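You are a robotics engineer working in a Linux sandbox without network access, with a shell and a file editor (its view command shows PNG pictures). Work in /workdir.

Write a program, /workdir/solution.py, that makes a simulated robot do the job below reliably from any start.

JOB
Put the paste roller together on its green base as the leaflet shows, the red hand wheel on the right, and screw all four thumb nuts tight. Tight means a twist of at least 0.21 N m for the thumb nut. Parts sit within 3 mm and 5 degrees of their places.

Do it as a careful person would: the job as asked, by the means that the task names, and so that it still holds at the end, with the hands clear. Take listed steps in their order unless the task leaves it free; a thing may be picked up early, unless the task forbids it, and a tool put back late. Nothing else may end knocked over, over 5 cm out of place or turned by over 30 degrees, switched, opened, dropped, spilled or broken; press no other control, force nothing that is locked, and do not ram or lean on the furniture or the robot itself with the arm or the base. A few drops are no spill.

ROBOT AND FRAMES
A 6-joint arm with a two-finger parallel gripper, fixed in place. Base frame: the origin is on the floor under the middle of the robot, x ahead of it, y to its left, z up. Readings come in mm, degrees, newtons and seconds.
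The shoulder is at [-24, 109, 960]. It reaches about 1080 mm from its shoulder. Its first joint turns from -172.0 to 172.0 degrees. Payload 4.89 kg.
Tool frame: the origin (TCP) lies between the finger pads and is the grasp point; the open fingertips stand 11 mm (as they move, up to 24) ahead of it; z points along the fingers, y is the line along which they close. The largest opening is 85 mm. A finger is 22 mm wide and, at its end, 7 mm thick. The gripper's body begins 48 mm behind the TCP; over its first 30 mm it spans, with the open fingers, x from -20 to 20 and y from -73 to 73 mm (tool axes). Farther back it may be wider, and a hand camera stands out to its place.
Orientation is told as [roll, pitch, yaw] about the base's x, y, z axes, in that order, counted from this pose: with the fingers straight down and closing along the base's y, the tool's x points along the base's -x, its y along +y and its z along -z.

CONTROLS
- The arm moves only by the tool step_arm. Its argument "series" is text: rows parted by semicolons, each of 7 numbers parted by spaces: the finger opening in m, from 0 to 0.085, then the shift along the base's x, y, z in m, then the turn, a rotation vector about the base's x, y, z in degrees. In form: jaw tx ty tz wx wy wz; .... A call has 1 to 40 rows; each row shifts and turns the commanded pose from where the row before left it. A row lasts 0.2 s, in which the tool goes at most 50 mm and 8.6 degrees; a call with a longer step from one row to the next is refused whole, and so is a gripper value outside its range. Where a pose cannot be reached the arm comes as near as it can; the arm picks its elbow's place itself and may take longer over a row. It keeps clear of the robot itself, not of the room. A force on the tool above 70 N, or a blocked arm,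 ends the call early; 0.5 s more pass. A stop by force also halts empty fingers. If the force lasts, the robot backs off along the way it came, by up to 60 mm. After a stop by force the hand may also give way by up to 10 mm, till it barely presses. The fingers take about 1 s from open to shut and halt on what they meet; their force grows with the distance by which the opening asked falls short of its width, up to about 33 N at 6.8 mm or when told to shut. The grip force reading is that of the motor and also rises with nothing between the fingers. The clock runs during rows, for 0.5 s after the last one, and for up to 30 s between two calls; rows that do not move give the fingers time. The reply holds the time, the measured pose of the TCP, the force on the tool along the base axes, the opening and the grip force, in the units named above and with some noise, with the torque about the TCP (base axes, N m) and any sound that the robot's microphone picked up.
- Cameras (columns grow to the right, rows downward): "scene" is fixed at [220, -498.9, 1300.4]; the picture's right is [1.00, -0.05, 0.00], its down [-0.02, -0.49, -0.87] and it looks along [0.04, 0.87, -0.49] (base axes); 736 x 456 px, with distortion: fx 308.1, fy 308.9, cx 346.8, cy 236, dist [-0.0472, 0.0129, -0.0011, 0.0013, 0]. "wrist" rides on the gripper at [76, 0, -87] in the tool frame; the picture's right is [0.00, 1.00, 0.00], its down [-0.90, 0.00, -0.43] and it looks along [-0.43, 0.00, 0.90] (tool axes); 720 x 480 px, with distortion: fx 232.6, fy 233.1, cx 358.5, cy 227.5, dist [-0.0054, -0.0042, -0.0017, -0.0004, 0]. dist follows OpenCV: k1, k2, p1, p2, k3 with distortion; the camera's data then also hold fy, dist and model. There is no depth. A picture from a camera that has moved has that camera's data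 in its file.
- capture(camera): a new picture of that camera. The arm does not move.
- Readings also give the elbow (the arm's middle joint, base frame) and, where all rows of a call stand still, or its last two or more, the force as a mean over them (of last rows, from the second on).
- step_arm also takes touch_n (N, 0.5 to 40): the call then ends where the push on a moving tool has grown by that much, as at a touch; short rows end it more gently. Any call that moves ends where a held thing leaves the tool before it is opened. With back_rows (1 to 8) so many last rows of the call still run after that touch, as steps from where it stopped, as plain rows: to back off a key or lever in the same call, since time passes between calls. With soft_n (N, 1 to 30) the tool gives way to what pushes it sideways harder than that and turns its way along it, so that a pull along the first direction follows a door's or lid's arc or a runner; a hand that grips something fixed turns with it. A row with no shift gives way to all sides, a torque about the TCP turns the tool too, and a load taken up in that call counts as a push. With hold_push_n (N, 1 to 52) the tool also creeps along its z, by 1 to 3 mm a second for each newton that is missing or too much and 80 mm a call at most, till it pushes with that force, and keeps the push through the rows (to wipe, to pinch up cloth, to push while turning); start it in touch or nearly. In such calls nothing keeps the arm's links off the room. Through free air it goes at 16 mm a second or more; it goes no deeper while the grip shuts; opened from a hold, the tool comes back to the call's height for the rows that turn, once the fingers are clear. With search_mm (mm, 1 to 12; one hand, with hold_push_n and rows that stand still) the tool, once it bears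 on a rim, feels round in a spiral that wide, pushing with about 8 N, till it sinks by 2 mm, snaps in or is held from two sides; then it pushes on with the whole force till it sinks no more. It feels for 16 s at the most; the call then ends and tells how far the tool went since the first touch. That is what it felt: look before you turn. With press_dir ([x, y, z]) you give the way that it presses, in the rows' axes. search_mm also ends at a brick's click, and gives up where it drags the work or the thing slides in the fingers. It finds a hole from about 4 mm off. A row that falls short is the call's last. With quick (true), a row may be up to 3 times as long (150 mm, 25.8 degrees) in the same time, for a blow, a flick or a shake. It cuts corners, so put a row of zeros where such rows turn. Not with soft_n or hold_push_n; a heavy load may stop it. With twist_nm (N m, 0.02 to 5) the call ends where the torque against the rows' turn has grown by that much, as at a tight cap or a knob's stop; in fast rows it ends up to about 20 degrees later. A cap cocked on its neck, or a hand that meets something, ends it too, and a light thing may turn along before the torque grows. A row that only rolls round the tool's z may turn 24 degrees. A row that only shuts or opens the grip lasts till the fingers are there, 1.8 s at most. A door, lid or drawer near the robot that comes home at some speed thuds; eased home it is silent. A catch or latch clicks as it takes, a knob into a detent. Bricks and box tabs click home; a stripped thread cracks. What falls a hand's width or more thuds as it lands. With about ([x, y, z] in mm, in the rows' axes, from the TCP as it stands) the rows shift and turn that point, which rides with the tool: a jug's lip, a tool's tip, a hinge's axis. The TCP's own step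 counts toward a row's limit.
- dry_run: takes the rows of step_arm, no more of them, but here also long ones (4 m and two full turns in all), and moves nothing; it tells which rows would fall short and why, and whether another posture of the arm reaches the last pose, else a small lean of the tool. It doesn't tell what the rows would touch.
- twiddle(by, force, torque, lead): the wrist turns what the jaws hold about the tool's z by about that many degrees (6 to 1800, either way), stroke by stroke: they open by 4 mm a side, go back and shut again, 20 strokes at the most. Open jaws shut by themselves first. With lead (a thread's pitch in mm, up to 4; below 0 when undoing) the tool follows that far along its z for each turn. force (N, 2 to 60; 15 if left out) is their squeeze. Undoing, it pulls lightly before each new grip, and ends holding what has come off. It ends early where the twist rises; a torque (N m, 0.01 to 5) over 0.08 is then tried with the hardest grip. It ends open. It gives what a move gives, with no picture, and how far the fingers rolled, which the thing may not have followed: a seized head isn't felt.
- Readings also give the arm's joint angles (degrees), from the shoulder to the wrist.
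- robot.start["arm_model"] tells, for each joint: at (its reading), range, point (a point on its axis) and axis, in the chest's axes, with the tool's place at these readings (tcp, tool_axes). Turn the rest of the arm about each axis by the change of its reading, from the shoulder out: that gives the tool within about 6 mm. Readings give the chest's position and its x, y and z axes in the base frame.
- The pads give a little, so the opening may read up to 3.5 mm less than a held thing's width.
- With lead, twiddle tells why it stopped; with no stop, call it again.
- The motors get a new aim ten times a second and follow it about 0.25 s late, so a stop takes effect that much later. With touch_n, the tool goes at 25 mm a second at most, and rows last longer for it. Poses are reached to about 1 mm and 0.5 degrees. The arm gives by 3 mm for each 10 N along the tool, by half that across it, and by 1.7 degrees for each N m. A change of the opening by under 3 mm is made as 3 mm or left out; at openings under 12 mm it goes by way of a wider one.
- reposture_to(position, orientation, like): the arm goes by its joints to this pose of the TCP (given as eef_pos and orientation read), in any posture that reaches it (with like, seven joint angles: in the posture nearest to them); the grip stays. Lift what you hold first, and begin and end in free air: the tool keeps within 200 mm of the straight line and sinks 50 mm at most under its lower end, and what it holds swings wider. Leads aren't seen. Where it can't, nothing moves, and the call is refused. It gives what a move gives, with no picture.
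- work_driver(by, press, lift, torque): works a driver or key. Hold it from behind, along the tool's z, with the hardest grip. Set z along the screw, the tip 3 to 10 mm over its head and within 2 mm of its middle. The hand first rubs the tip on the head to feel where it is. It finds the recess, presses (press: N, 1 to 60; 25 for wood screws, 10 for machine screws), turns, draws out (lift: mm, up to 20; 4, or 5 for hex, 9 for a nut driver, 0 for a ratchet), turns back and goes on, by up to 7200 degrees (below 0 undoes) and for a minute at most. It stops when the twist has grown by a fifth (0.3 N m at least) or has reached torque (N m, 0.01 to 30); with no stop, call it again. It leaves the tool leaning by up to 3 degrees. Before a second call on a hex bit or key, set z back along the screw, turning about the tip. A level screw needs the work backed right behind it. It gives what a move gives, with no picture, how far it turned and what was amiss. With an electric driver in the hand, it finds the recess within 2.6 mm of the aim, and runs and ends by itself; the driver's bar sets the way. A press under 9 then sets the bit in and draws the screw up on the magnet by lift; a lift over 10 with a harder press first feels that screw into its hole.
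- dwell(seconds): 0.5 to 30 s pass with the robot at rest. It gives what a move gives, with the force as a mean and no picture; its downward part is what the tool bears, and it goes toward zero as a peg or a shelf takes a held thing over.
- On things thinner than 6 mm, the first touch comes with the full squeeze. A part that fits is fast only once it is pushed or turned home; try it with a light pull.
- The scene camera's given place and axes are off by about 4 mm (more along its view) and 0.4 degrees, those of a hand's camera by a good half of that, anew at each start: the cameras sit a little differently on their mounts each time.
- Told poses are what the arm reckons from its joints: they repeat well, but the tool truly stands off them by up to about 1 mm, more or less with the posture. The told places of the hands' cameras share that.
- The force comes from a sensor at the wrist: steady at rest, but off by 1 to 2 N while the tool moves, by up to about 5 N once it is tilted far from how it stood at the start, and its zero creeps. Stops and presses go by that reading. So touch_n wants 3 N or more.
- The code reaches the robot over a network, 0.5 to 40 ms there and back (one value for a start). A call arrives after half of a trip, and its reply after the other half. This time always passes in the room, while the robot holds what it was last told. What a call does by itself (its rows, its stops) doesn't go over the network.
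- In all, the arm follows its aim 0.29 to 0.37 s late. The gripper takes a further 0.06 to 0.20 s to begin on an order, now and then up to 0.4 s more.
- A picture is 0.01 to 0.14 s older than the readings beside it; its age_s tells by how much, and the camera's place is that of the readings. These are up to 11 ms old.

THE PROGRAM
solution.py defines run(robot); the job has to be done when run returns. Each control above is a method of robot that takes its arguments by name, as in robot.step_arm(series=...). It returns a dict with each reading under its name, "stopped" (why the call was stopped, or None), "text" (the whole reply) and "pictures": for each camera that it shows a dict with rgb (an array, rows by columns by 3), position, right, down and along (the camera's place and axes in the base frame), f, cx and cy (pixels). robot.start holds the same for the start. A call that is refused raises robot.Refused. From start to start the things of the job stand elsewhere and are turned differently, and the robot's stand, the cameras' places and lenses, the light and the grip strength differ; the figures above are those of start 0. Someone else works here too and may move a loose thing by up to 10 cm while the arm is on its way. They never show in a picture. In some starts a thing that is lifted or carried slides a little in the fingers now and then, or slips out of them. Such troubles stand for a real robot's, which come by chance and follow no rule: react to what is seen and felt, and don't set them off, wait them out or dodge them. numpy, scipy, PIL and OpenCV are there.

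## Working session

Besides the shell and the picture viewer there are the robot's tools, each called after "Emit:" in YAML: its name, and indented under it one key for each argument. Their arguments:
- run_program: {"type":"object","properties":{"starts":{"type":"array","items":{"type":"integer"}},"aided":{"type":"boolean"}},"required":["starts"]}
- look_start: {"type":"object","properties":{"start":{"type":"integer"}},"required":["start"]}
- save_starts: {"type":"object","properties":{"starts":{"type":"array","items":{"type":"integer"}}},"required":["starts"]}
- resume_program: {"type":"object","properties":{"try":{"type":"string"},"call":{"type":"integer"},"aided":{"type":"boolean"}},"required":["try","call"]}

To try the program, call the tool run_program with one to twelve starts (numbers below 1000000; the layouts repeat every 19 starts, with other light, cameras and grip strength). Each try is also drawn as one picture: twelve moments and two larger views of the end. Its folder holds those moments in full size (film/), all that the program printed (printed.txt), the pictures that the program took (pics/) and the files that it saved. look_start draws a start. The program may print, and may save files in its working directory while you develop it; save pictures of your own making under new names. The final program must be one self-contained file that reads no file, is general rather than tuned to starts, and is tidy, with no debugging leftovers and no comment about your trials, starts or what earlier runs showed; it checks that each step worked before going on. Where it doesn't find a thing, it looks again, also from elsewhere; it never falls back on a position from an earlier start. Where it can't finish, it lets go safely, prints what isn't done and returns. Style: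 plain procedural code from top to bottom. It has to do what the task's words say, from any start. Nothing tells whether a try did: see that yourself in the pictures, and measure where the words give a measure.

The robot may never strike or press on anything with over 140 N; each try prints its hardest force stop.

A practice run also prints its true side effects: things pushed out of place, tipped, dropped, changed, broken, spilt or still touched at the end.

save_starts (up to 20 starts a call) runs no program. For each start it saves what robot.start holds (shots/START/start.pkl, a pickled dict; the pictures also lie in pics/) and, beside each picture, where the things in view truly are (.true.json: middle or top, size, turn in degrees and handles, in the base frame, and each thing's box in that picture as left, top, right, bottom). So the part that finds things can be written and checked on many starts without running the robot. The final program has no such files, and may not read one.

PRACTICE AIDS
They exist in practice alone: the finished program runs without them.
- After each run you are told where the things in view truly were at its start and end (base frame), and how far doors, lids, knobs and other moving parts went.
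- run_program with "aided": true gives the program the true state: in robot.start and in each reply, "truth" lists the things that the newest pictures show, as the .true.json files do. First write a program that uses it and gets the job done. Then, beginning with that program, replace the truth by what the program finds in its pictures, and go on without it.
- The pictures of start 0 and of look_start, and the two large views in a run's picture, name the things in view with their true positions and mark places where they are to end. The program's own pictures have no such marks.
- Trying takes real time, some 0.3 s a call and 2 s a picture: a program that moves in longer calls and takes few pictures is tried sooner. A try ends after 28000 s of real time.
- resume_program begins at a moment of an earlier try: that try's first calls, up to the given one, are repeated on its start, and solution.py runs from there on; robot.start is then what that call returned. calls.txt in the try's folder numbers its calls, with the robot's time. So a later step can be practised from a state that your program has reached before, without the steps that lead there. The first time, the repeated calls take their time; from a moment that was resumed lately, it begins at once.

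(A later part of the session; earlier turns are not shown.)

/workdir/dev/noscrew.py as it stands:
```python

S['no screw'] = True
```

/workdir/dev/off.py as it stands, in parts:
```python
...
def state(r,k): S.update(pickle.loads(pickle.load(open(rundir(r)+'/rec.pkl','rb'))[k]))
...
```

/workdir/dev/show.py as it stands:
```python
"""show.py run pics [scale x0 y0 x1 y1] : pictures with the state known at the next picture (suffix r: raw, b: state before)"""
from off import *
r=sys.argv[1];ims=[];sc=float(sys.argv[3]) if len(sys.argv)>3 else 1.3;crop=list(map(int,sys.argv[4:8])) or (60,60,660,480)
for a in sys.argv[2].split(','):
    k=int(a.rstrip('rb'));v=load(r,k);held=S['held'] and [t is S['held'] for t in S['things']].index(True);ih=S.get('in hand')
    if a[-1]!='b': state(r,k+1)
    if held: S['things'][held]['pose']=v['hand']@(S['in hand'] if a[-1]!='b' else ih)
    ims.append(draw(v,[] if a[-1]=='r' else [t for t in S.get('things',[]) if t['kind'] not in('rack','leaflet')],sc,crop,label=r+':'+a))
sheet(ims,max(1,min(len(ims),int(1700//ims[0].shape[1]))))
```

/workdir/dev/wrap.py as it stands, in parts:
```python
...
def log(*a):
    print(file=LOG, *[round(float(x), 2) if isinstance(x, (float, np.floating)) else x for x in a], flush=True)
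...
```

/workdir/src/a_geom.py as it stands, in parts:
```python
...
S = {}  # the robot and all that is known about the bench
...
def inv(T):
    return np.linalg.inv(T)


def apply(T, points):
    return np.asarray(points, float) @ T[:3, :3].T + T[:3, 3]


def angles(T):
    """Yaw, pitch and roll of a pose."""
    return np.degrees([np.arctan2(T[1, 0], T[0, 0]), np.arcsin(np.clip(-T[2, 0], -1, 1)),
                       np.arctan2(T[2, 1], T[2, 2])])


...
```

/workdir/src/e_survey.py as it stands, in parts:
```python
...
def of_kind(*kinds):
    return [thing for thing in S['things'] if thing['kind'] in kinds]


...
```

```bash
cd /workdir; cat > dev/sum.sh <<'E'
#!/bin/bash
for d in /workdir/runs/$1*; do echo "== $(basename $d) $(tail -1 $d/log.txt) stuck $(grep -c 'MARK stuck' $d/log.txt)"; grep -E "TRUE held|FAILED|MARK lost|AGAIN|^found|left the tool|thud|crack|TURN|PUT|BAD${2:+|$2}" $d/log.txt | sed 's/ F \[.*\] w / w /; s/; the commanded.*//' | cut -c1-170; grep -B1 SLID $d/log.txt | grep slid; head -c 600 $d/printed.txt; done
E
chmod +x dev/sum.sh; dev/sum.sh 018
```

```text
== 018_start10 real 766.24 cpu 65.53 stuck 1
FAILED nut
== 018_start11 real 485.7 cpu 67.44 stuck 5
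TRUE held off paste trough [ 0.91 -0.02  0.07] tilt 2
TRUE held off side cheek [-0.93 -2.22 -0.31] tilt 0
  .53 136.8 [936.1, 144.1, 872.5] [-0.4, -4.7, 4.9] w 13.3 0.0 stopped in row 27: the held thing left the tool
MARK lost low call 53
AGAIN cheek
found cheek [1127.05  159.17  822.1 ] [  62.91   -0.   -180.  ] 0.36
TRUE held off side cheek [-0.32 -2.16 -0.11] tilt 0
TRUE held off side cheek [-0.35 -2.16 -0.41] tilt 0
FAILED cheek
slid? trough [-0.83 -0.16  0.74] [ 0.01  3.27 -0.07] 0.23 0.63
slid? cheek [ 1.97 -0.18 -0.71] [ 0.02 -1.35 -0.03] 0.58 0.71
== 018_start3 real 806.05 cpu 64.67 stuck 4
TRUE held off side cheek [-1.    0.04 -5.03] tilt 0
TRUE held off feed plate [-0.17  0.37 -6.86] tilt 1
FAILED nut
FAILED nut
FAILED nut
slid? cheek [ 1.01 -0.02 -6.55] [ 0.   -0.58 -0.18] 0.32 0.8
slid? feed plate [ 0.12 -0.01 -7.1 ] [-0.01 -0.04  0.1 ] 0.35 0.91
== 018_start4 real 872.48 cpu 73.18 stuck 4
AGAIN drum
found drum [685.19 456.53 771.88] [ 0.18  0.   -0.  ] 0.46
FAILED nut
AGAIN nut
found nut [666.06 191.07 739.93] [ 3.3  0.  -0. ] 0.84
FAILED nut
FAILED nut
slid? roller [ 0.15 -0.01 -1.73] [-0.   -0.21 -0.05] 0.46 0.62
== 018_start5 real 848.89 cpu 70.16 stuck 3
AGAIN trough
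found trough [556.33 219.03 739.61] [86.18 -0.    0.  ] 0.82
  .167 352.7 [850.7, -194.6, 850.5] [-0.2, -0.1, -6.0] w 13.1 0.0 stopped in row 5: the held thing left the tool
MARK lost call 167
AGAIN bridge
found bridge [ 851.35 -184.35  740.12] [167.15   0.    -0.  ] 0.94
  .179 368.1 [619.3, -67.3, 918.7] [-0.2, 0.0, -6.9] w 12.8 0.1 heard: thud stopped in row 8: the held thing left the tool
MARK lost call 179
AGAIN bridge
found bridge [618.73 -56.72 740.28] [ 1.65 -0.   -0.  ] 0.95
TRUE held off bridge [-0.15  0.33 -2.47] tilt 0
FAILED nut
FAILED nut
FAILED nut
slid? bridge [ 0.16  0.02 -2.25] [ 0.   -0.4  -0.02] 0.61 0.89
== 018_start6 real 816.43 cpu 85.68 stuck 1
== 018_start8 real 818.26 cpu 65.68 stuck 4
FAILED nut
== 018_start9 real 856.17 cpu 65.32 stuck 4
FAILED nut
FAILED nut
```

```bash
cd /workdir
awk '/STEP cheek/{n++} n==1' runs/018_start11/log.txt | sed 's/; the commanded.*//; s/ T \[[^]]*\]//' | sed -n 8,34p | cut -c1-200; grep -B4 'AGAIN drum' runs/018_start4/log.txt | cut -c1-200; for s in 3 4 5 6 8 9 10; do awk '/^STEP/{k=$2} /^down/{d=$0} /^searched/{print k, d, $0}' runs/018_start$s/log.txt | sed 's/  */ /g'; done
```

```text
  .pic 18
held [ 0.36 -0.01  0.25] [ 0.26 -0.2   0.1 ]
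  .49 124.2 [920.4, -205.5, 969.2] [-0.2, -4.9, -10.2] F [-0.5, 0.2, -3.5] w 22.1 23.1
  .50 129.2 [935.5, 144.3, 960.2] [-0.4, -4.7, 4.9] F [0.6, -0.4, -2.7] w 22.1 23.3
  .pic 19
TRUE held off side cheek [-0.93 -2.22 -0.31] tilt 0
slid? cheek [ 1.29 -0.04 -0.89] [ 0.   -0.59 -0.06] 0.8 0.77
assembly [-0.05 -0.09  0.39] [-0.    0.   -0.03] 0.79 569
  .52 131.0 [935.7, 144.1, 952.1] [-0.4, -4.7, 4.9] F [0.1, 0.6, -2.8] w 22.1 23.2
  .53 136.8 [936.1, 144.1, 872.5] [-0.4, -4.7, 4.9] F [-0.2, 0.6, 0.4] w 13.3 0.0 stopped in row 27: the held thing left the tool
down 0 [ 0.24  0.08 37.38] [-0.14  0.1   0.16]
MARK lost low call 53
AGAIN cheek
  .54 137.9 [936.2, 144.1, 920.4] [-0.4, -4.7, 4.9] F [0.2, 0.3, -0.1] w 13.3 0.1
  .55 139.6 [927.0, 83.8, 930.6] [0.3, 0.0, -0.1] F [0.3, 0.7, -0.5] w 85.3 0.1
  .pic 20
TRUE new ('side cheek', 937.0, 143.0, 797.0, -85.0, 0) rel [-93.81  -0.24  56.7 ]
  .57 141.6 [927.0, 204.1, 930.3] [0.3, -0.7, 0.0] F [0.3, 0.5, 0.4] w 85.3 0.0
  .pic 21
  .59 146.1 [826.8, 144.0, 930.0] [0.0, -0.2, -0.1] F [0.1, 0.7, 0.1] w 85.3 0.0
  .pic 22
  .61 148.5 [997.5, 144.2, 930.2] [2.0, -12.8, -0.3] F [0.1, -0.2, 0.0] w 85.3 0.1
  .pic 23
  .63 155.9 [886.8, -56.1, 930.7] [0.0, 0.0, 0.0] F [-0.2, 1.1, 1.0] w 85.3 0.0
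  .pic 24
  .65 159.2 [887.0, 343.8, 930.2] [0.7, -1.8, -0.1] F [-0.4, -0.1, 0.2] w 85.3 0.2
  .pic 25
STEP drum 1.13 [ 0.    0.   17.96] [ 0. -0.  0.]
  .98 224.9 [682.5, 460.4, 839.7] [0.0, -0.1, -1.9] F [0.0, -0.5, 0.1] T [0.04, -0.01, 0.02] w 56.0 0.1
  .pic 32
refit drum [ 0.8  -0.6  -0.04] [-0.   -0.   -0.26] 0.4 233
AGAIN drum
cheek down 0 [ 0.53 -0.16 93.68] [-0.1 -0.22 0.17] searched [ 2.23 0.44 13.58] [0.1 1.88 0.17]
cheek down 0 [ 0.39 -0.12 94.44] [ 0.01 -0.14 0.12] searched [ 2.99 0.68 14.24] [-0.51 3.26 -0.06]
nut down 7 [-0.69 -0.33 18.93] [-0.16 0.02 0.21] searched [0.11 0.27 7.83] [ 0.14 -0.28 0.21]
nut down 7 [-0.35 -0.65 18.8 ] [-0.09 0.2 -0.16] searched [0.25 0.15 7.4 ] [ 0.01 -0.1 -0.16]
cheek down 0 [ 0.95 -0.24 93.2 ] [-0.19 -0.13 0.43] searched [ 0.25 -0.24 13.7 ] [-0.19 -0.03 0.43]
bridge down 0 [ 0.11 -0.17 11.58] [ 0.1 0.03 -0.07] searched [-1.19 1.03 -0.52] [-0.41 0.03 0.73]
bridge down 0 [ 0.27 0.43 13.16] [ 0.09 -0.06 0.08] searched [-1.13 0.33 0.86] [ 0.09 0.34 -0.02]
nut down 7 [-0.4 -0.08 18.14] [-0. -0.29 -0.11] searched [1.1 0.32 6.84] [ 0.1 -0.29 -0.01]
cheek down 0 [ 0.31 0.12 94.11] [-0.11 0.09 0.02] searched [ 1.91 -0.38 14.01] [ 0.1 2.99 -0.27]
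bridge down 0 [ 0.31 -0.34 12.81] [ 0.01 -0.19 0.05] searched [-0.89 0.76 0.51] [-0.19 0.01 0.15]
nut down 7 [-0.1 0.53 18.74] [ 0.34 0.11 -0.24] searched [ 0.2 -1.07 7.54] [ 0.44 -0.19 -0.23]
nut down 7 [-1.28 -0.78 18.62] [-0.14 0.13 -0.1 ] searched [0.62 0.32 6.82] [-0.14 -0.17 -0.1 ]
cheek down 0 [ 0.59 0.15 94.12] [-0.01 -0.23 0.06] searched [ 0.69 -0.05 13.82] [-0.91 0.07 -0.04]
cheek down 0 [ -0.51 -0.43 113.18] [ 0.05 -0.16 -0.28] searched [ 0.99 -0.43 93.68] [-0.05 0.04 -0.28]
cheek down 0 [ 0. 0. 93.68] [-0.05 -0.06 -0.28] searched [ 1.3 -0.3 13.38] [-0.25 1.24 -0.28]
nut down 7 [-0.72 -0.04 18.56] [-0.23 0.22 -0.09] searched [-1.12 -0.74 7.36] [ 0.07 -0.58 -0.09]
cheek down 0 [ 0.04 -0.63 93.9 ] [-0.32 0.38 0.2 ] searched [ 0.44 -0.53 14.4 ] [ 0.09 -0.32 0.2 ]
bridge down 0 [ 0.01 -0.25 13.01] [-0.21 0.15 -0.13] searched [-0.29 -1.05 0.81] [-0.11 0.04 -0.13]
nut down 7 [-0.42 0.54 18.31] [ 0.25 -0. 0.03] searched [ 0.38 -0.86 6.01] [ 0.06 1.3 -0.07]
nut down 7 [ 4.35 0.17 18.29] [-0.36 -0.8 0.17] searched [ 0.65 -0.43 5.29] [-0.18 -0.4 0.37]
cheek down 0 [ 0.06 0.12 93.99] [-0.08 -0.19 0.19] searched [ 0.56 0.22 13.69] [-0.38 0.01 0.09]
```

```bash
cd /workdir; grep -B12 -A6 'down 7 \[ 4.35' runs/018_start9/log.txt | sed 's/; the commanded.*//' | cut -c1-220; cd dev; python - <<'E'
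from off import *
for d in sorted(glob.glob('/workdir/runs/01[78]_*')):
    r=os.path.basename(d).replace('start','');state(r,12)
    print(r,[(t['kind'],apply(inv(S['base']['pose']),t['pose'][:3,3]).round(),angles(inv(S['base']['pose'])@t['pose'])[0].round(),round(float(t['score']),2)) for t in of_kind('leaflet','carton')], round(S['table'],1), {t['kind']:round(float(t['score']),2) for t in of_kind('drum','roller')})
E
grep -h '^refit' ../runs/018_*/log.txt | awk '{k=$2; if(k=="feed")k="feedplate"; n[k]++; a[k]=a[k]" "$(NF-1)} END{for(k in a) print k, a[k]}' | cut -c1-400
```

```text
  .238 491.9 [582.2, 152.2, 763.9] [-0.1, 4.5, 14.7] F [0.2, -0.1, 1.3] T [0.01, 0.02, -0.03] w 39.5 0.1
  .239 493.6 [582.3, 152.3, 765.0] [-0.1, 4.5, 14.7] F [-0.1, 0.7, 4.1] T [-0.01, 0.01, 0.0] w 27.6 37.0
grip 27.6 37.0
  .pic 71
held [-4.05  0.02  2.18] [ 0.06  0.5  -0.12]
  .241 496.0 [582.1, 152.0, 917.0] [-0.1, 4.5, 14.7] F [-0.4, 0.0, 0.7] T [0.0, -0.06, -0.02] w 27.6 37.0
  .242 501.3 [894.5, -40.0, 902.7] [-0.4, 3.7, -15.1] F [-0.1, 0.4, 1.2] T [-0.09, -0.01, 0.0] w 27.6 37.0
  .pic 72
slid? nut [-0.04 -0.03 -0.38] [-0.    1.19  0.01] 0.8 0.8
assembly [-0.11  0.05  0.29] [-0.    0.    0.12] 0.65 866
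  .244 503.0 [894.4, -39.9, 895.1] [-0.4, 3.7, -15.1] F [0.2, 0.1, 0.9] T [-0.01, 0.02, -0.02] w 27.6 36.8
  .245 504.2 [894.6, -39.7, 894.1] [-0.4, 3.7, -15.1] F [0.4, -0.3, 1.7] T [0.03, 0.02, -0.01] w 27.6 36.5 stopped in row 4: TOUCH
down 7 [ 4.35  0.17 18.29] [-0.36 -0.8   0.17]
  .pic 73
MARK stuck call 246
  .247 511.0 [890.9, -40.3, 881.1] [-0.2, 4.1, -14.9] F [-0.2, 0.0, 2.3] T [-0.02, -0.03, 0.03] w 26.8 42.4 the tool went since the first touch: [-3.6, -0.4, -12.8] stopped in row 2: it sank and bears again, or is held f
searched [ 0.65 -0.43  5.29] [-0.18 -0.4   0.37]
  .248 511.9 [891.0, -40.3, 881.1] [-0.2, 4.5, -15.4] F [-0.2, -0.4, 0.6] T [0.02, -0.07, 0.01] w 26.5 41.6
down 7 [0.1  0.   5.29] [-0.14 -0.   -0.13]
017_0 [('carton', array([511., -26.,   0.]), np.float64(93.0), 0.59), ('leaflet', array([-8., 96.,  3.]), np.float64(3.0), 0.58)] 740.7 {'roller': 0.46, 'drum': 0.36}
017_1 [('carton', array([478., -71.,   1.]), np.float64(89.0), 0.45), ('leaflet', array([ 13., 104.,   3.]), np.float64(-3.0), 0.63)] 740.0 {'roller': 0.53, 'drum': 0.5}
017_2 [('carton', array([507., -86.,   1.]), np.float64(86.0), 0.57), ('leaflet', array([ -9., 101.,   2.]), np.float64(-3.0), 0.6)] 740.0 {'roller': 0.51, 'drum': 0.48}
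017_3 [('carton', array([492., -45.,   1.]), np.float64(91.0), 0.72), ('leaflet', array([-25., 103.,   3.]), np.float64(1.0), 0.61)] 739.4 {'roller': 0.59, 'drum': 0.47}
018_10 [('carton', array([515., -72.,   0.]), np.float64(88.0), 0.55), ('leaflet', array([ 40., 104.,   2.]), np.float64(-2.0), 0.57)] 739.6 {'roller': 0.53, 'drum': 0.46}
018_11 [('carton', array([492., -91.,   1.]), np.float64(85.0), 0.59), ('leaflet', array([60., 90.,  0.]), np.float64(-4.0), 0.56)] 740.3 {'roller': 0.55, 'drum': 0.5}
018_3 [('carton', array([492., -46.,   1.]), np.float64(91.0), 0.7), ('leaflet', array([-25., 103.,   3.]), np.float64(1.0), 0.61)] 739.4 {'roller': 0.58, 'drum': 0.47}
018_4 [('carton', array([515.,  -1.,   1.]), np.float64(97.0), 0.51), ('leaflet', array([ 2., 95.,  3.]), np.float64(3.0), 0.54)] 739.9 {'roller': 0.48, 'drum': 0.32}
018_5 [('carton', array([474., -57.,   1.]), np.float64(89.0), 0.62), ('leaflet', array([-27., 100.,   1.]), np.float64(-5.0), 0.44)] 739.6 {'roller': 0.56, 'drum': 0.48}
018_6 [('carton', array([515., -12.,   1.]), np.float64(96.0), 0.39), ('leaflet', array([-21., 101.,   3.]), np.float64(2.0), 0.52)] 740.1 {'roller': 0.56, 'drum': 0.48}
018_8 [('carton', array([469.,   4.,   1.]), np.float64(-84.0), 0.72), ('leaflet', array([-38.,  99.,   4.]), np.float64(7.0), 0.62)] 739.7 {'roller': 0.51, 'drum': 0.43}
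018_9 [('carton', array([503., -69.,   0.]), np.float64(88.0), 0.6), ('leaflet', array([ 29., 106.,   2.]), np.float64(-3.0), 0.62)] 740.5 {'roller': 0.53, 'drum': 0.41}
scraper  0.99 0.97 0.94 0.96 0.92 0.96 1.0 1.0 0.94 0.96 0.87 0.97 0.94 0.98
drum  0.69 0.72 0.67 0.76 0.4 0.62 0.59 0.61 0.72 0.67 0.54 0.6 0.53 0.66 0.77
nut  0.96 0.53 0.98 0.52 1.0 0.2 0.96 0.57 1.0 0.43 0.98 0.3 0.98 0.22 0.98 0.39 0.98 0.34 0.96 1.0 0.35 0.98 0.45 1.0 0.35 0.98 0.5 1.0 0.25 1.0 0.2 0.98 0.22 0.95 0.43 0.95 0.73 0.91 0.44 0.89 0.73 0.98 0.49 0.98 0.5 1.0 0.43 1.0 0.23 0.93 0.3 1.0 0.62 0.95 0.45 0.98 0.37
block  0.95 0.94 0.93 0.79 0.96 0.97 0.82 0.98 0.86 0.9 0.88 0.79 0.87 1.0 0.88 0.94 0.88 0.94 0.88 0.85 0.92 0.95 0.86 0.81 0.94 0.91 0.96 0.91
trough  0.95 0.82 0.82 0.87 0.84 0.99 0.91 0.83 0.11 0.88 0.91 0.85 0.88 0.84 0.94 0.81 0.83
cheek  0.85 0.87 0.91 0.81 0.92 0.93 0.93 0.96 0.91 0.91 0.84 0.88 0.83 0.89 0.92 0.98 0.96 0.87 0.86 0.81 0.89 0.84 0.9 0.86 0.84 0.92 0.9 0.91 0.91 0.85
roller  0.84 0.79 0.84 0.74 0.81 0.67 0.84 0.77 0.71 0.63 0.86 0.73 0.83 0.77
feedplate  0.99 0.99 0.98 0.98 0.99 0.98 0.97 0.98 0.98 0.99 0.96 0.99 0.98 0.99
bridge  0.96 0.83 1.0 0.92 0.99 0.94 1.0 0.99 0.95 0.93 0.91 0.96 1.0 0.99 1.0 0.97 1.0 0.88 0.9 0.87 0.92 0.88 1.0 0.98 1.0 0.96 0.92 0.93 1.0 0.97
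```

```bash
cd /workdir; grep -B30 '^  .238 ' runs/018_start9/log.txt | cut -c1-330
```

```text
  .pic 66
held [ 0.13 -0.13 -0.07] [-0.03 -0.1  -0.26]
  .222 452.1 [700.6, -13.3, 920.7] [0.1, 5.1, 5.3] F [-0.4, 0.2, 0.3] T [-0.02, -0.04, -0.01] w 26.0 37.9
  .223 454.8 [810.2, -41.8, 909.7] [0.3, 5.1, -15.1] F [-0.1, 0.2, 1.1] T [-0.03, -0.01, 0.0] w 26.0 38.1
  .pic 67
slid? nut [ 1.    0.04 -1.29] [-0.   -0.56 -0.  ] 0.89 0.9
assembly [0.18 0.23 0.59] [-0.    0.    0.13] 0.61 828
  .225 456.5 [810.2, -41.2, 901.7] [0.3, 5.1, -15.1] F [-0.1, 0.4, 0.7] T [-0.07, 0.0, -0.01] w 26.0 37.6
  .226 458.1 [810.4, -41.4, 896.7] [0.3, 5.1, -15.1] F [0.4, 0.1, 1.8] T [0.0, 0.0, 0.0] w 26.0 37.8 stopped in row 5: TOUCH; the commanded pose now lies on the row's line, as far along as the tool got
down 7 [-0.42  0.54 18.31] [ 0.25 -0.    0.03]
  .227 459.3 [810.4, -41.4, 896.7] [0.3, 5.1, -15.1] F [0.3, 0.2, 1.4] T [-0.04, -0.01, 0.0] w 26.0 37.7 stopped in row 3: TOUCH; the commanded pose now lies on the row's line, as far along as the tool got
down 7 [-0.42  0.54 18.31] [ 0.25 -0.    0.03]
  .pic 68
MARK stuck call 228
  .229 477.8 [811.2, -42.8, 884.4] [0.1, 6.4, -15.2] F [-14.8, -0.9, 11.8] T [0.09, 0.24, -0.02] w 26.0 37.4 the tool went since the first touch: [0.4, -0.1, -0.7]
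searched [ 0.38 -0.86  6.01] [ 0.06  1.3  -0.07]
  .230 478.7 [811.0, -42.6, 884.4] [-0.2, 5.4, -15.2] F [-14.6, -0.6, 11.2] T [0.12, 0.39, 0.01] w 26.0 37.7
down 7 [-0.2   0.2   6.01] [-0.24  0.3  -0.07]
  .231 479.6 [811.0, -42.6, 884.4] [-0.2, 5.3, -15.2] F [-14.4, -0.7, 11.3] T [0.11, 0.39, 0.02] w 26.0 37.9
  .232 481.5 [811.6, -42.7, 883.9] [-0.2, 5.4, -15.2] F [-0.1, 0.2, 1.1] T [-0.05, -0.02, -0.02] w 34.1 0.0
  .233 482.4 [815.6, -42.3, 917.4] [-0.1, 4.3, -15.2] F [0.1, 0.4, 0.7] T [-0.07, 0.02, -0.01] w 34.1 0.2
  .234 484.3 [815.5, -42.3, 917.3] [-0.1, 4.3, -15.2] F [-0.1, 0.2, 0.7] T [-0.04, -0.01, -0.01] w 84.8 0.0
  .pic 69
TRUE new ('thumb nut', 808.0, -42.0, 865.0, 143.0, 0) rel [ 95.12 -38.98 124.48]
refit nut [-1.14  0.22  2.66] [-0.22 -1.34 -0.01] 0.45 40
MARK nut call 235
STEP nut 1.56 [ 1.59  0.   27.78] [0. 5. 0.]
  .236 489.0 [581.5, 152.0, 814.1] [-0.1, 4.5, 10.3] F [-0.4, 0.1, 1.4] T [-0.01, -0.07, 0.01] w 39.5 0.1
  .pic 70
refit nut [ 0.86 -0.08 -0.21] [-0.    0.    4.27] 0.98 56
  .238 491.9 [582.2, 152.2, 763.9] [-0.1, 4.5, 14.7] F [0.2, -0.1, 1.3] T [0.01, 0.02, -0.03] w 39.5 0.1
```

```bash
cd /workdir/dev; python show.py 018_4 32b,32r,37,38 1.6 110 100 610 440
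```

```text
(no output)
```

View /workdir/v/m1.png

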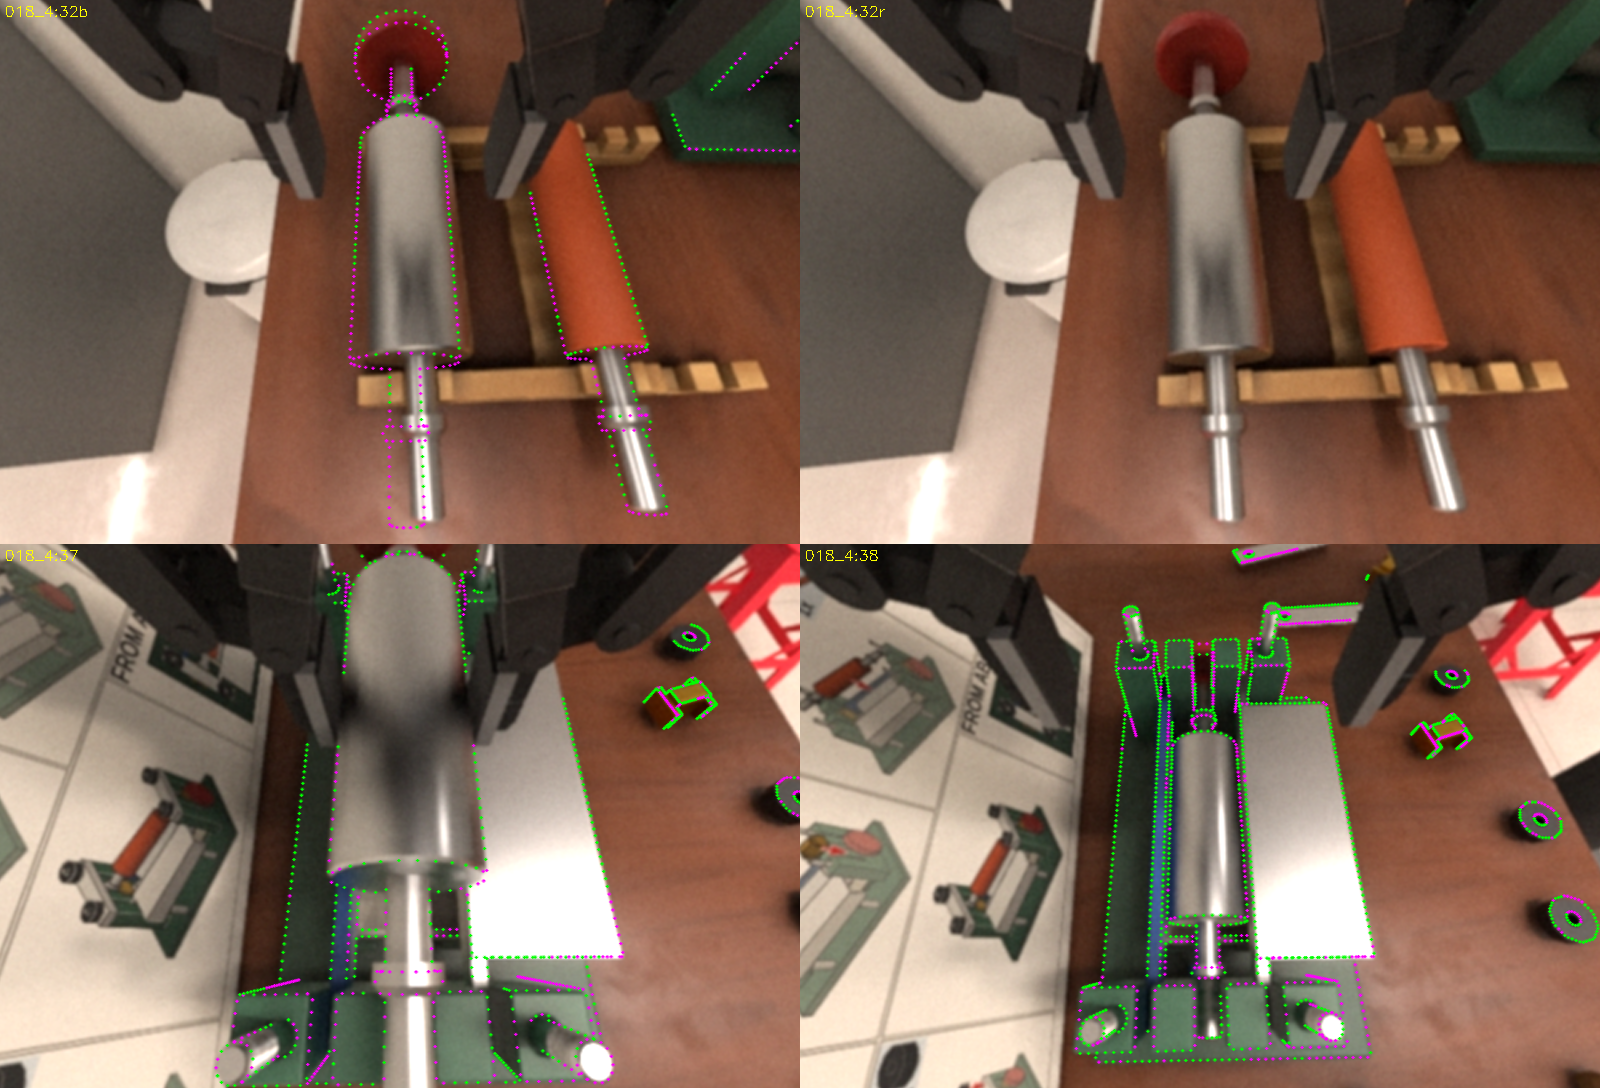

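```bash
cd /workdir; for d in runs/01[78]_*; do f=$d/log.txt; [ -f $f ] || f=$d/printed.txt; awk -v d=$d '/^STEP/{k=$2; n=0} /\.pic/{n++} /^TRUE new/{ split($0,a,"rel"); gsub(/[\[\]]/,"",a[2]); split(a[2],b," "); if (k!="" && (b[1]>125||b[1]<-125||b[2]<-90) && b[3]<45 && $0!~/leaflet/) print substr(d,6), k, n, a[1]}' $f; done | cut -c1-150 | head -30; grep -A12 -m1 'STEP trough' runs/018_start5/log.txt | cut -c1-150 | head -5; cd dev; python - <<'E'
from off import *
for r,k in (('017_2',58),('018_5',10),('018_5',9)):
    state(r,k);print(r,k,S['hand'][:3,3],[(t['name'],t['centre']) for t in S['truth'] if t['name'] in('thumb nut','paste trough')][:5])
E
```

```text
017_start2 nut 1 TRUE new ('thumb nut', 582.0, -39.0, 747.0, -35.0, 0) 
017_start3 block 3 TRUE new ('bearing block', 795.0, -96.0, 753.0, -75.0, 180) 
018_start4 nut 2 TRUE new ('thumb nut', 666.0, 191.0, 747.0, -84.0, 0) 
018_start5 trough 1 TRUE new ('paste trough', 557.0, 219.0, 754.0, -94.0, 0) 
018_start5 bridge 3 TRUE new ('bridge', 852.0, -185.0, 746.0, 77.0, 0) 
018_start5 bridge 3 TRUE new ('bridge', 619.0, -57.0, 746.0, 92.0, 0) 
018_start6 scraper 2 TRUE new ('scraper', 842.0, 236.0, 762.0, -3.0, 1) 
018_start6 roller 2 TRUE new ('rubber roller', 845.0, 289.0, 772.0, -3.0, 1) 
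STEP trough 1.87 [ 0.    0.   27.27] [ 0. -0.  0.]
  .23 76.1 [585.1, 210.7, 817.0] [0.0, 0.1, 85.4] F [0.0, 0.2, 0.2] T [-0.02, -0.03, 0.0] w 70.4 0.1
  .pic 11
TRUE new ('paste trough', 557.0, 219.0, 754.0, -94.0, 0) rel [ -98.07 -180.03   14.4 ]
refit trough [ 0.27  0.98 -0.17] [-0.   -0.    1.34] 0.11 248
017_2 58 [700.7 260.2 920.2] [('paste trough', [746.0, 168.0, 770.0]), ('thumb nut', [702.0, 260.0, 857.0]), ('thumb nut', [479.0, 178.0, 747.0]), ('thumb nut', [495.0, 2.0, 747.0]), ('thumb nut', [612.0, 27.0, 747.0])]
018_5 10 [739.8 386.3 979.4] [('paste trough', [586.0, 210.0, 754.0]), ('thumb nut', [495.0, 255.0, 747.0]), ('thumb nut', [487.0, 143.0, 747.0]), ('thumb nut', [557.0, 90.0, 747.0]), ('thumb nut', [503.0, -16.0, 747.0])]
018_5 9 [569.6 386.2 979.2] [('paste trough', [586.0, 210.0, 754.0]), ('thumb nut', [495.0, 255.0, 747.0]), ('thumb nut', [487.0, 143.0, 747.0]), ('thumb nut', [557.0, 90.0, 747.0]), ('thumb nut', [503.0, -16.0, 747.0])]
```

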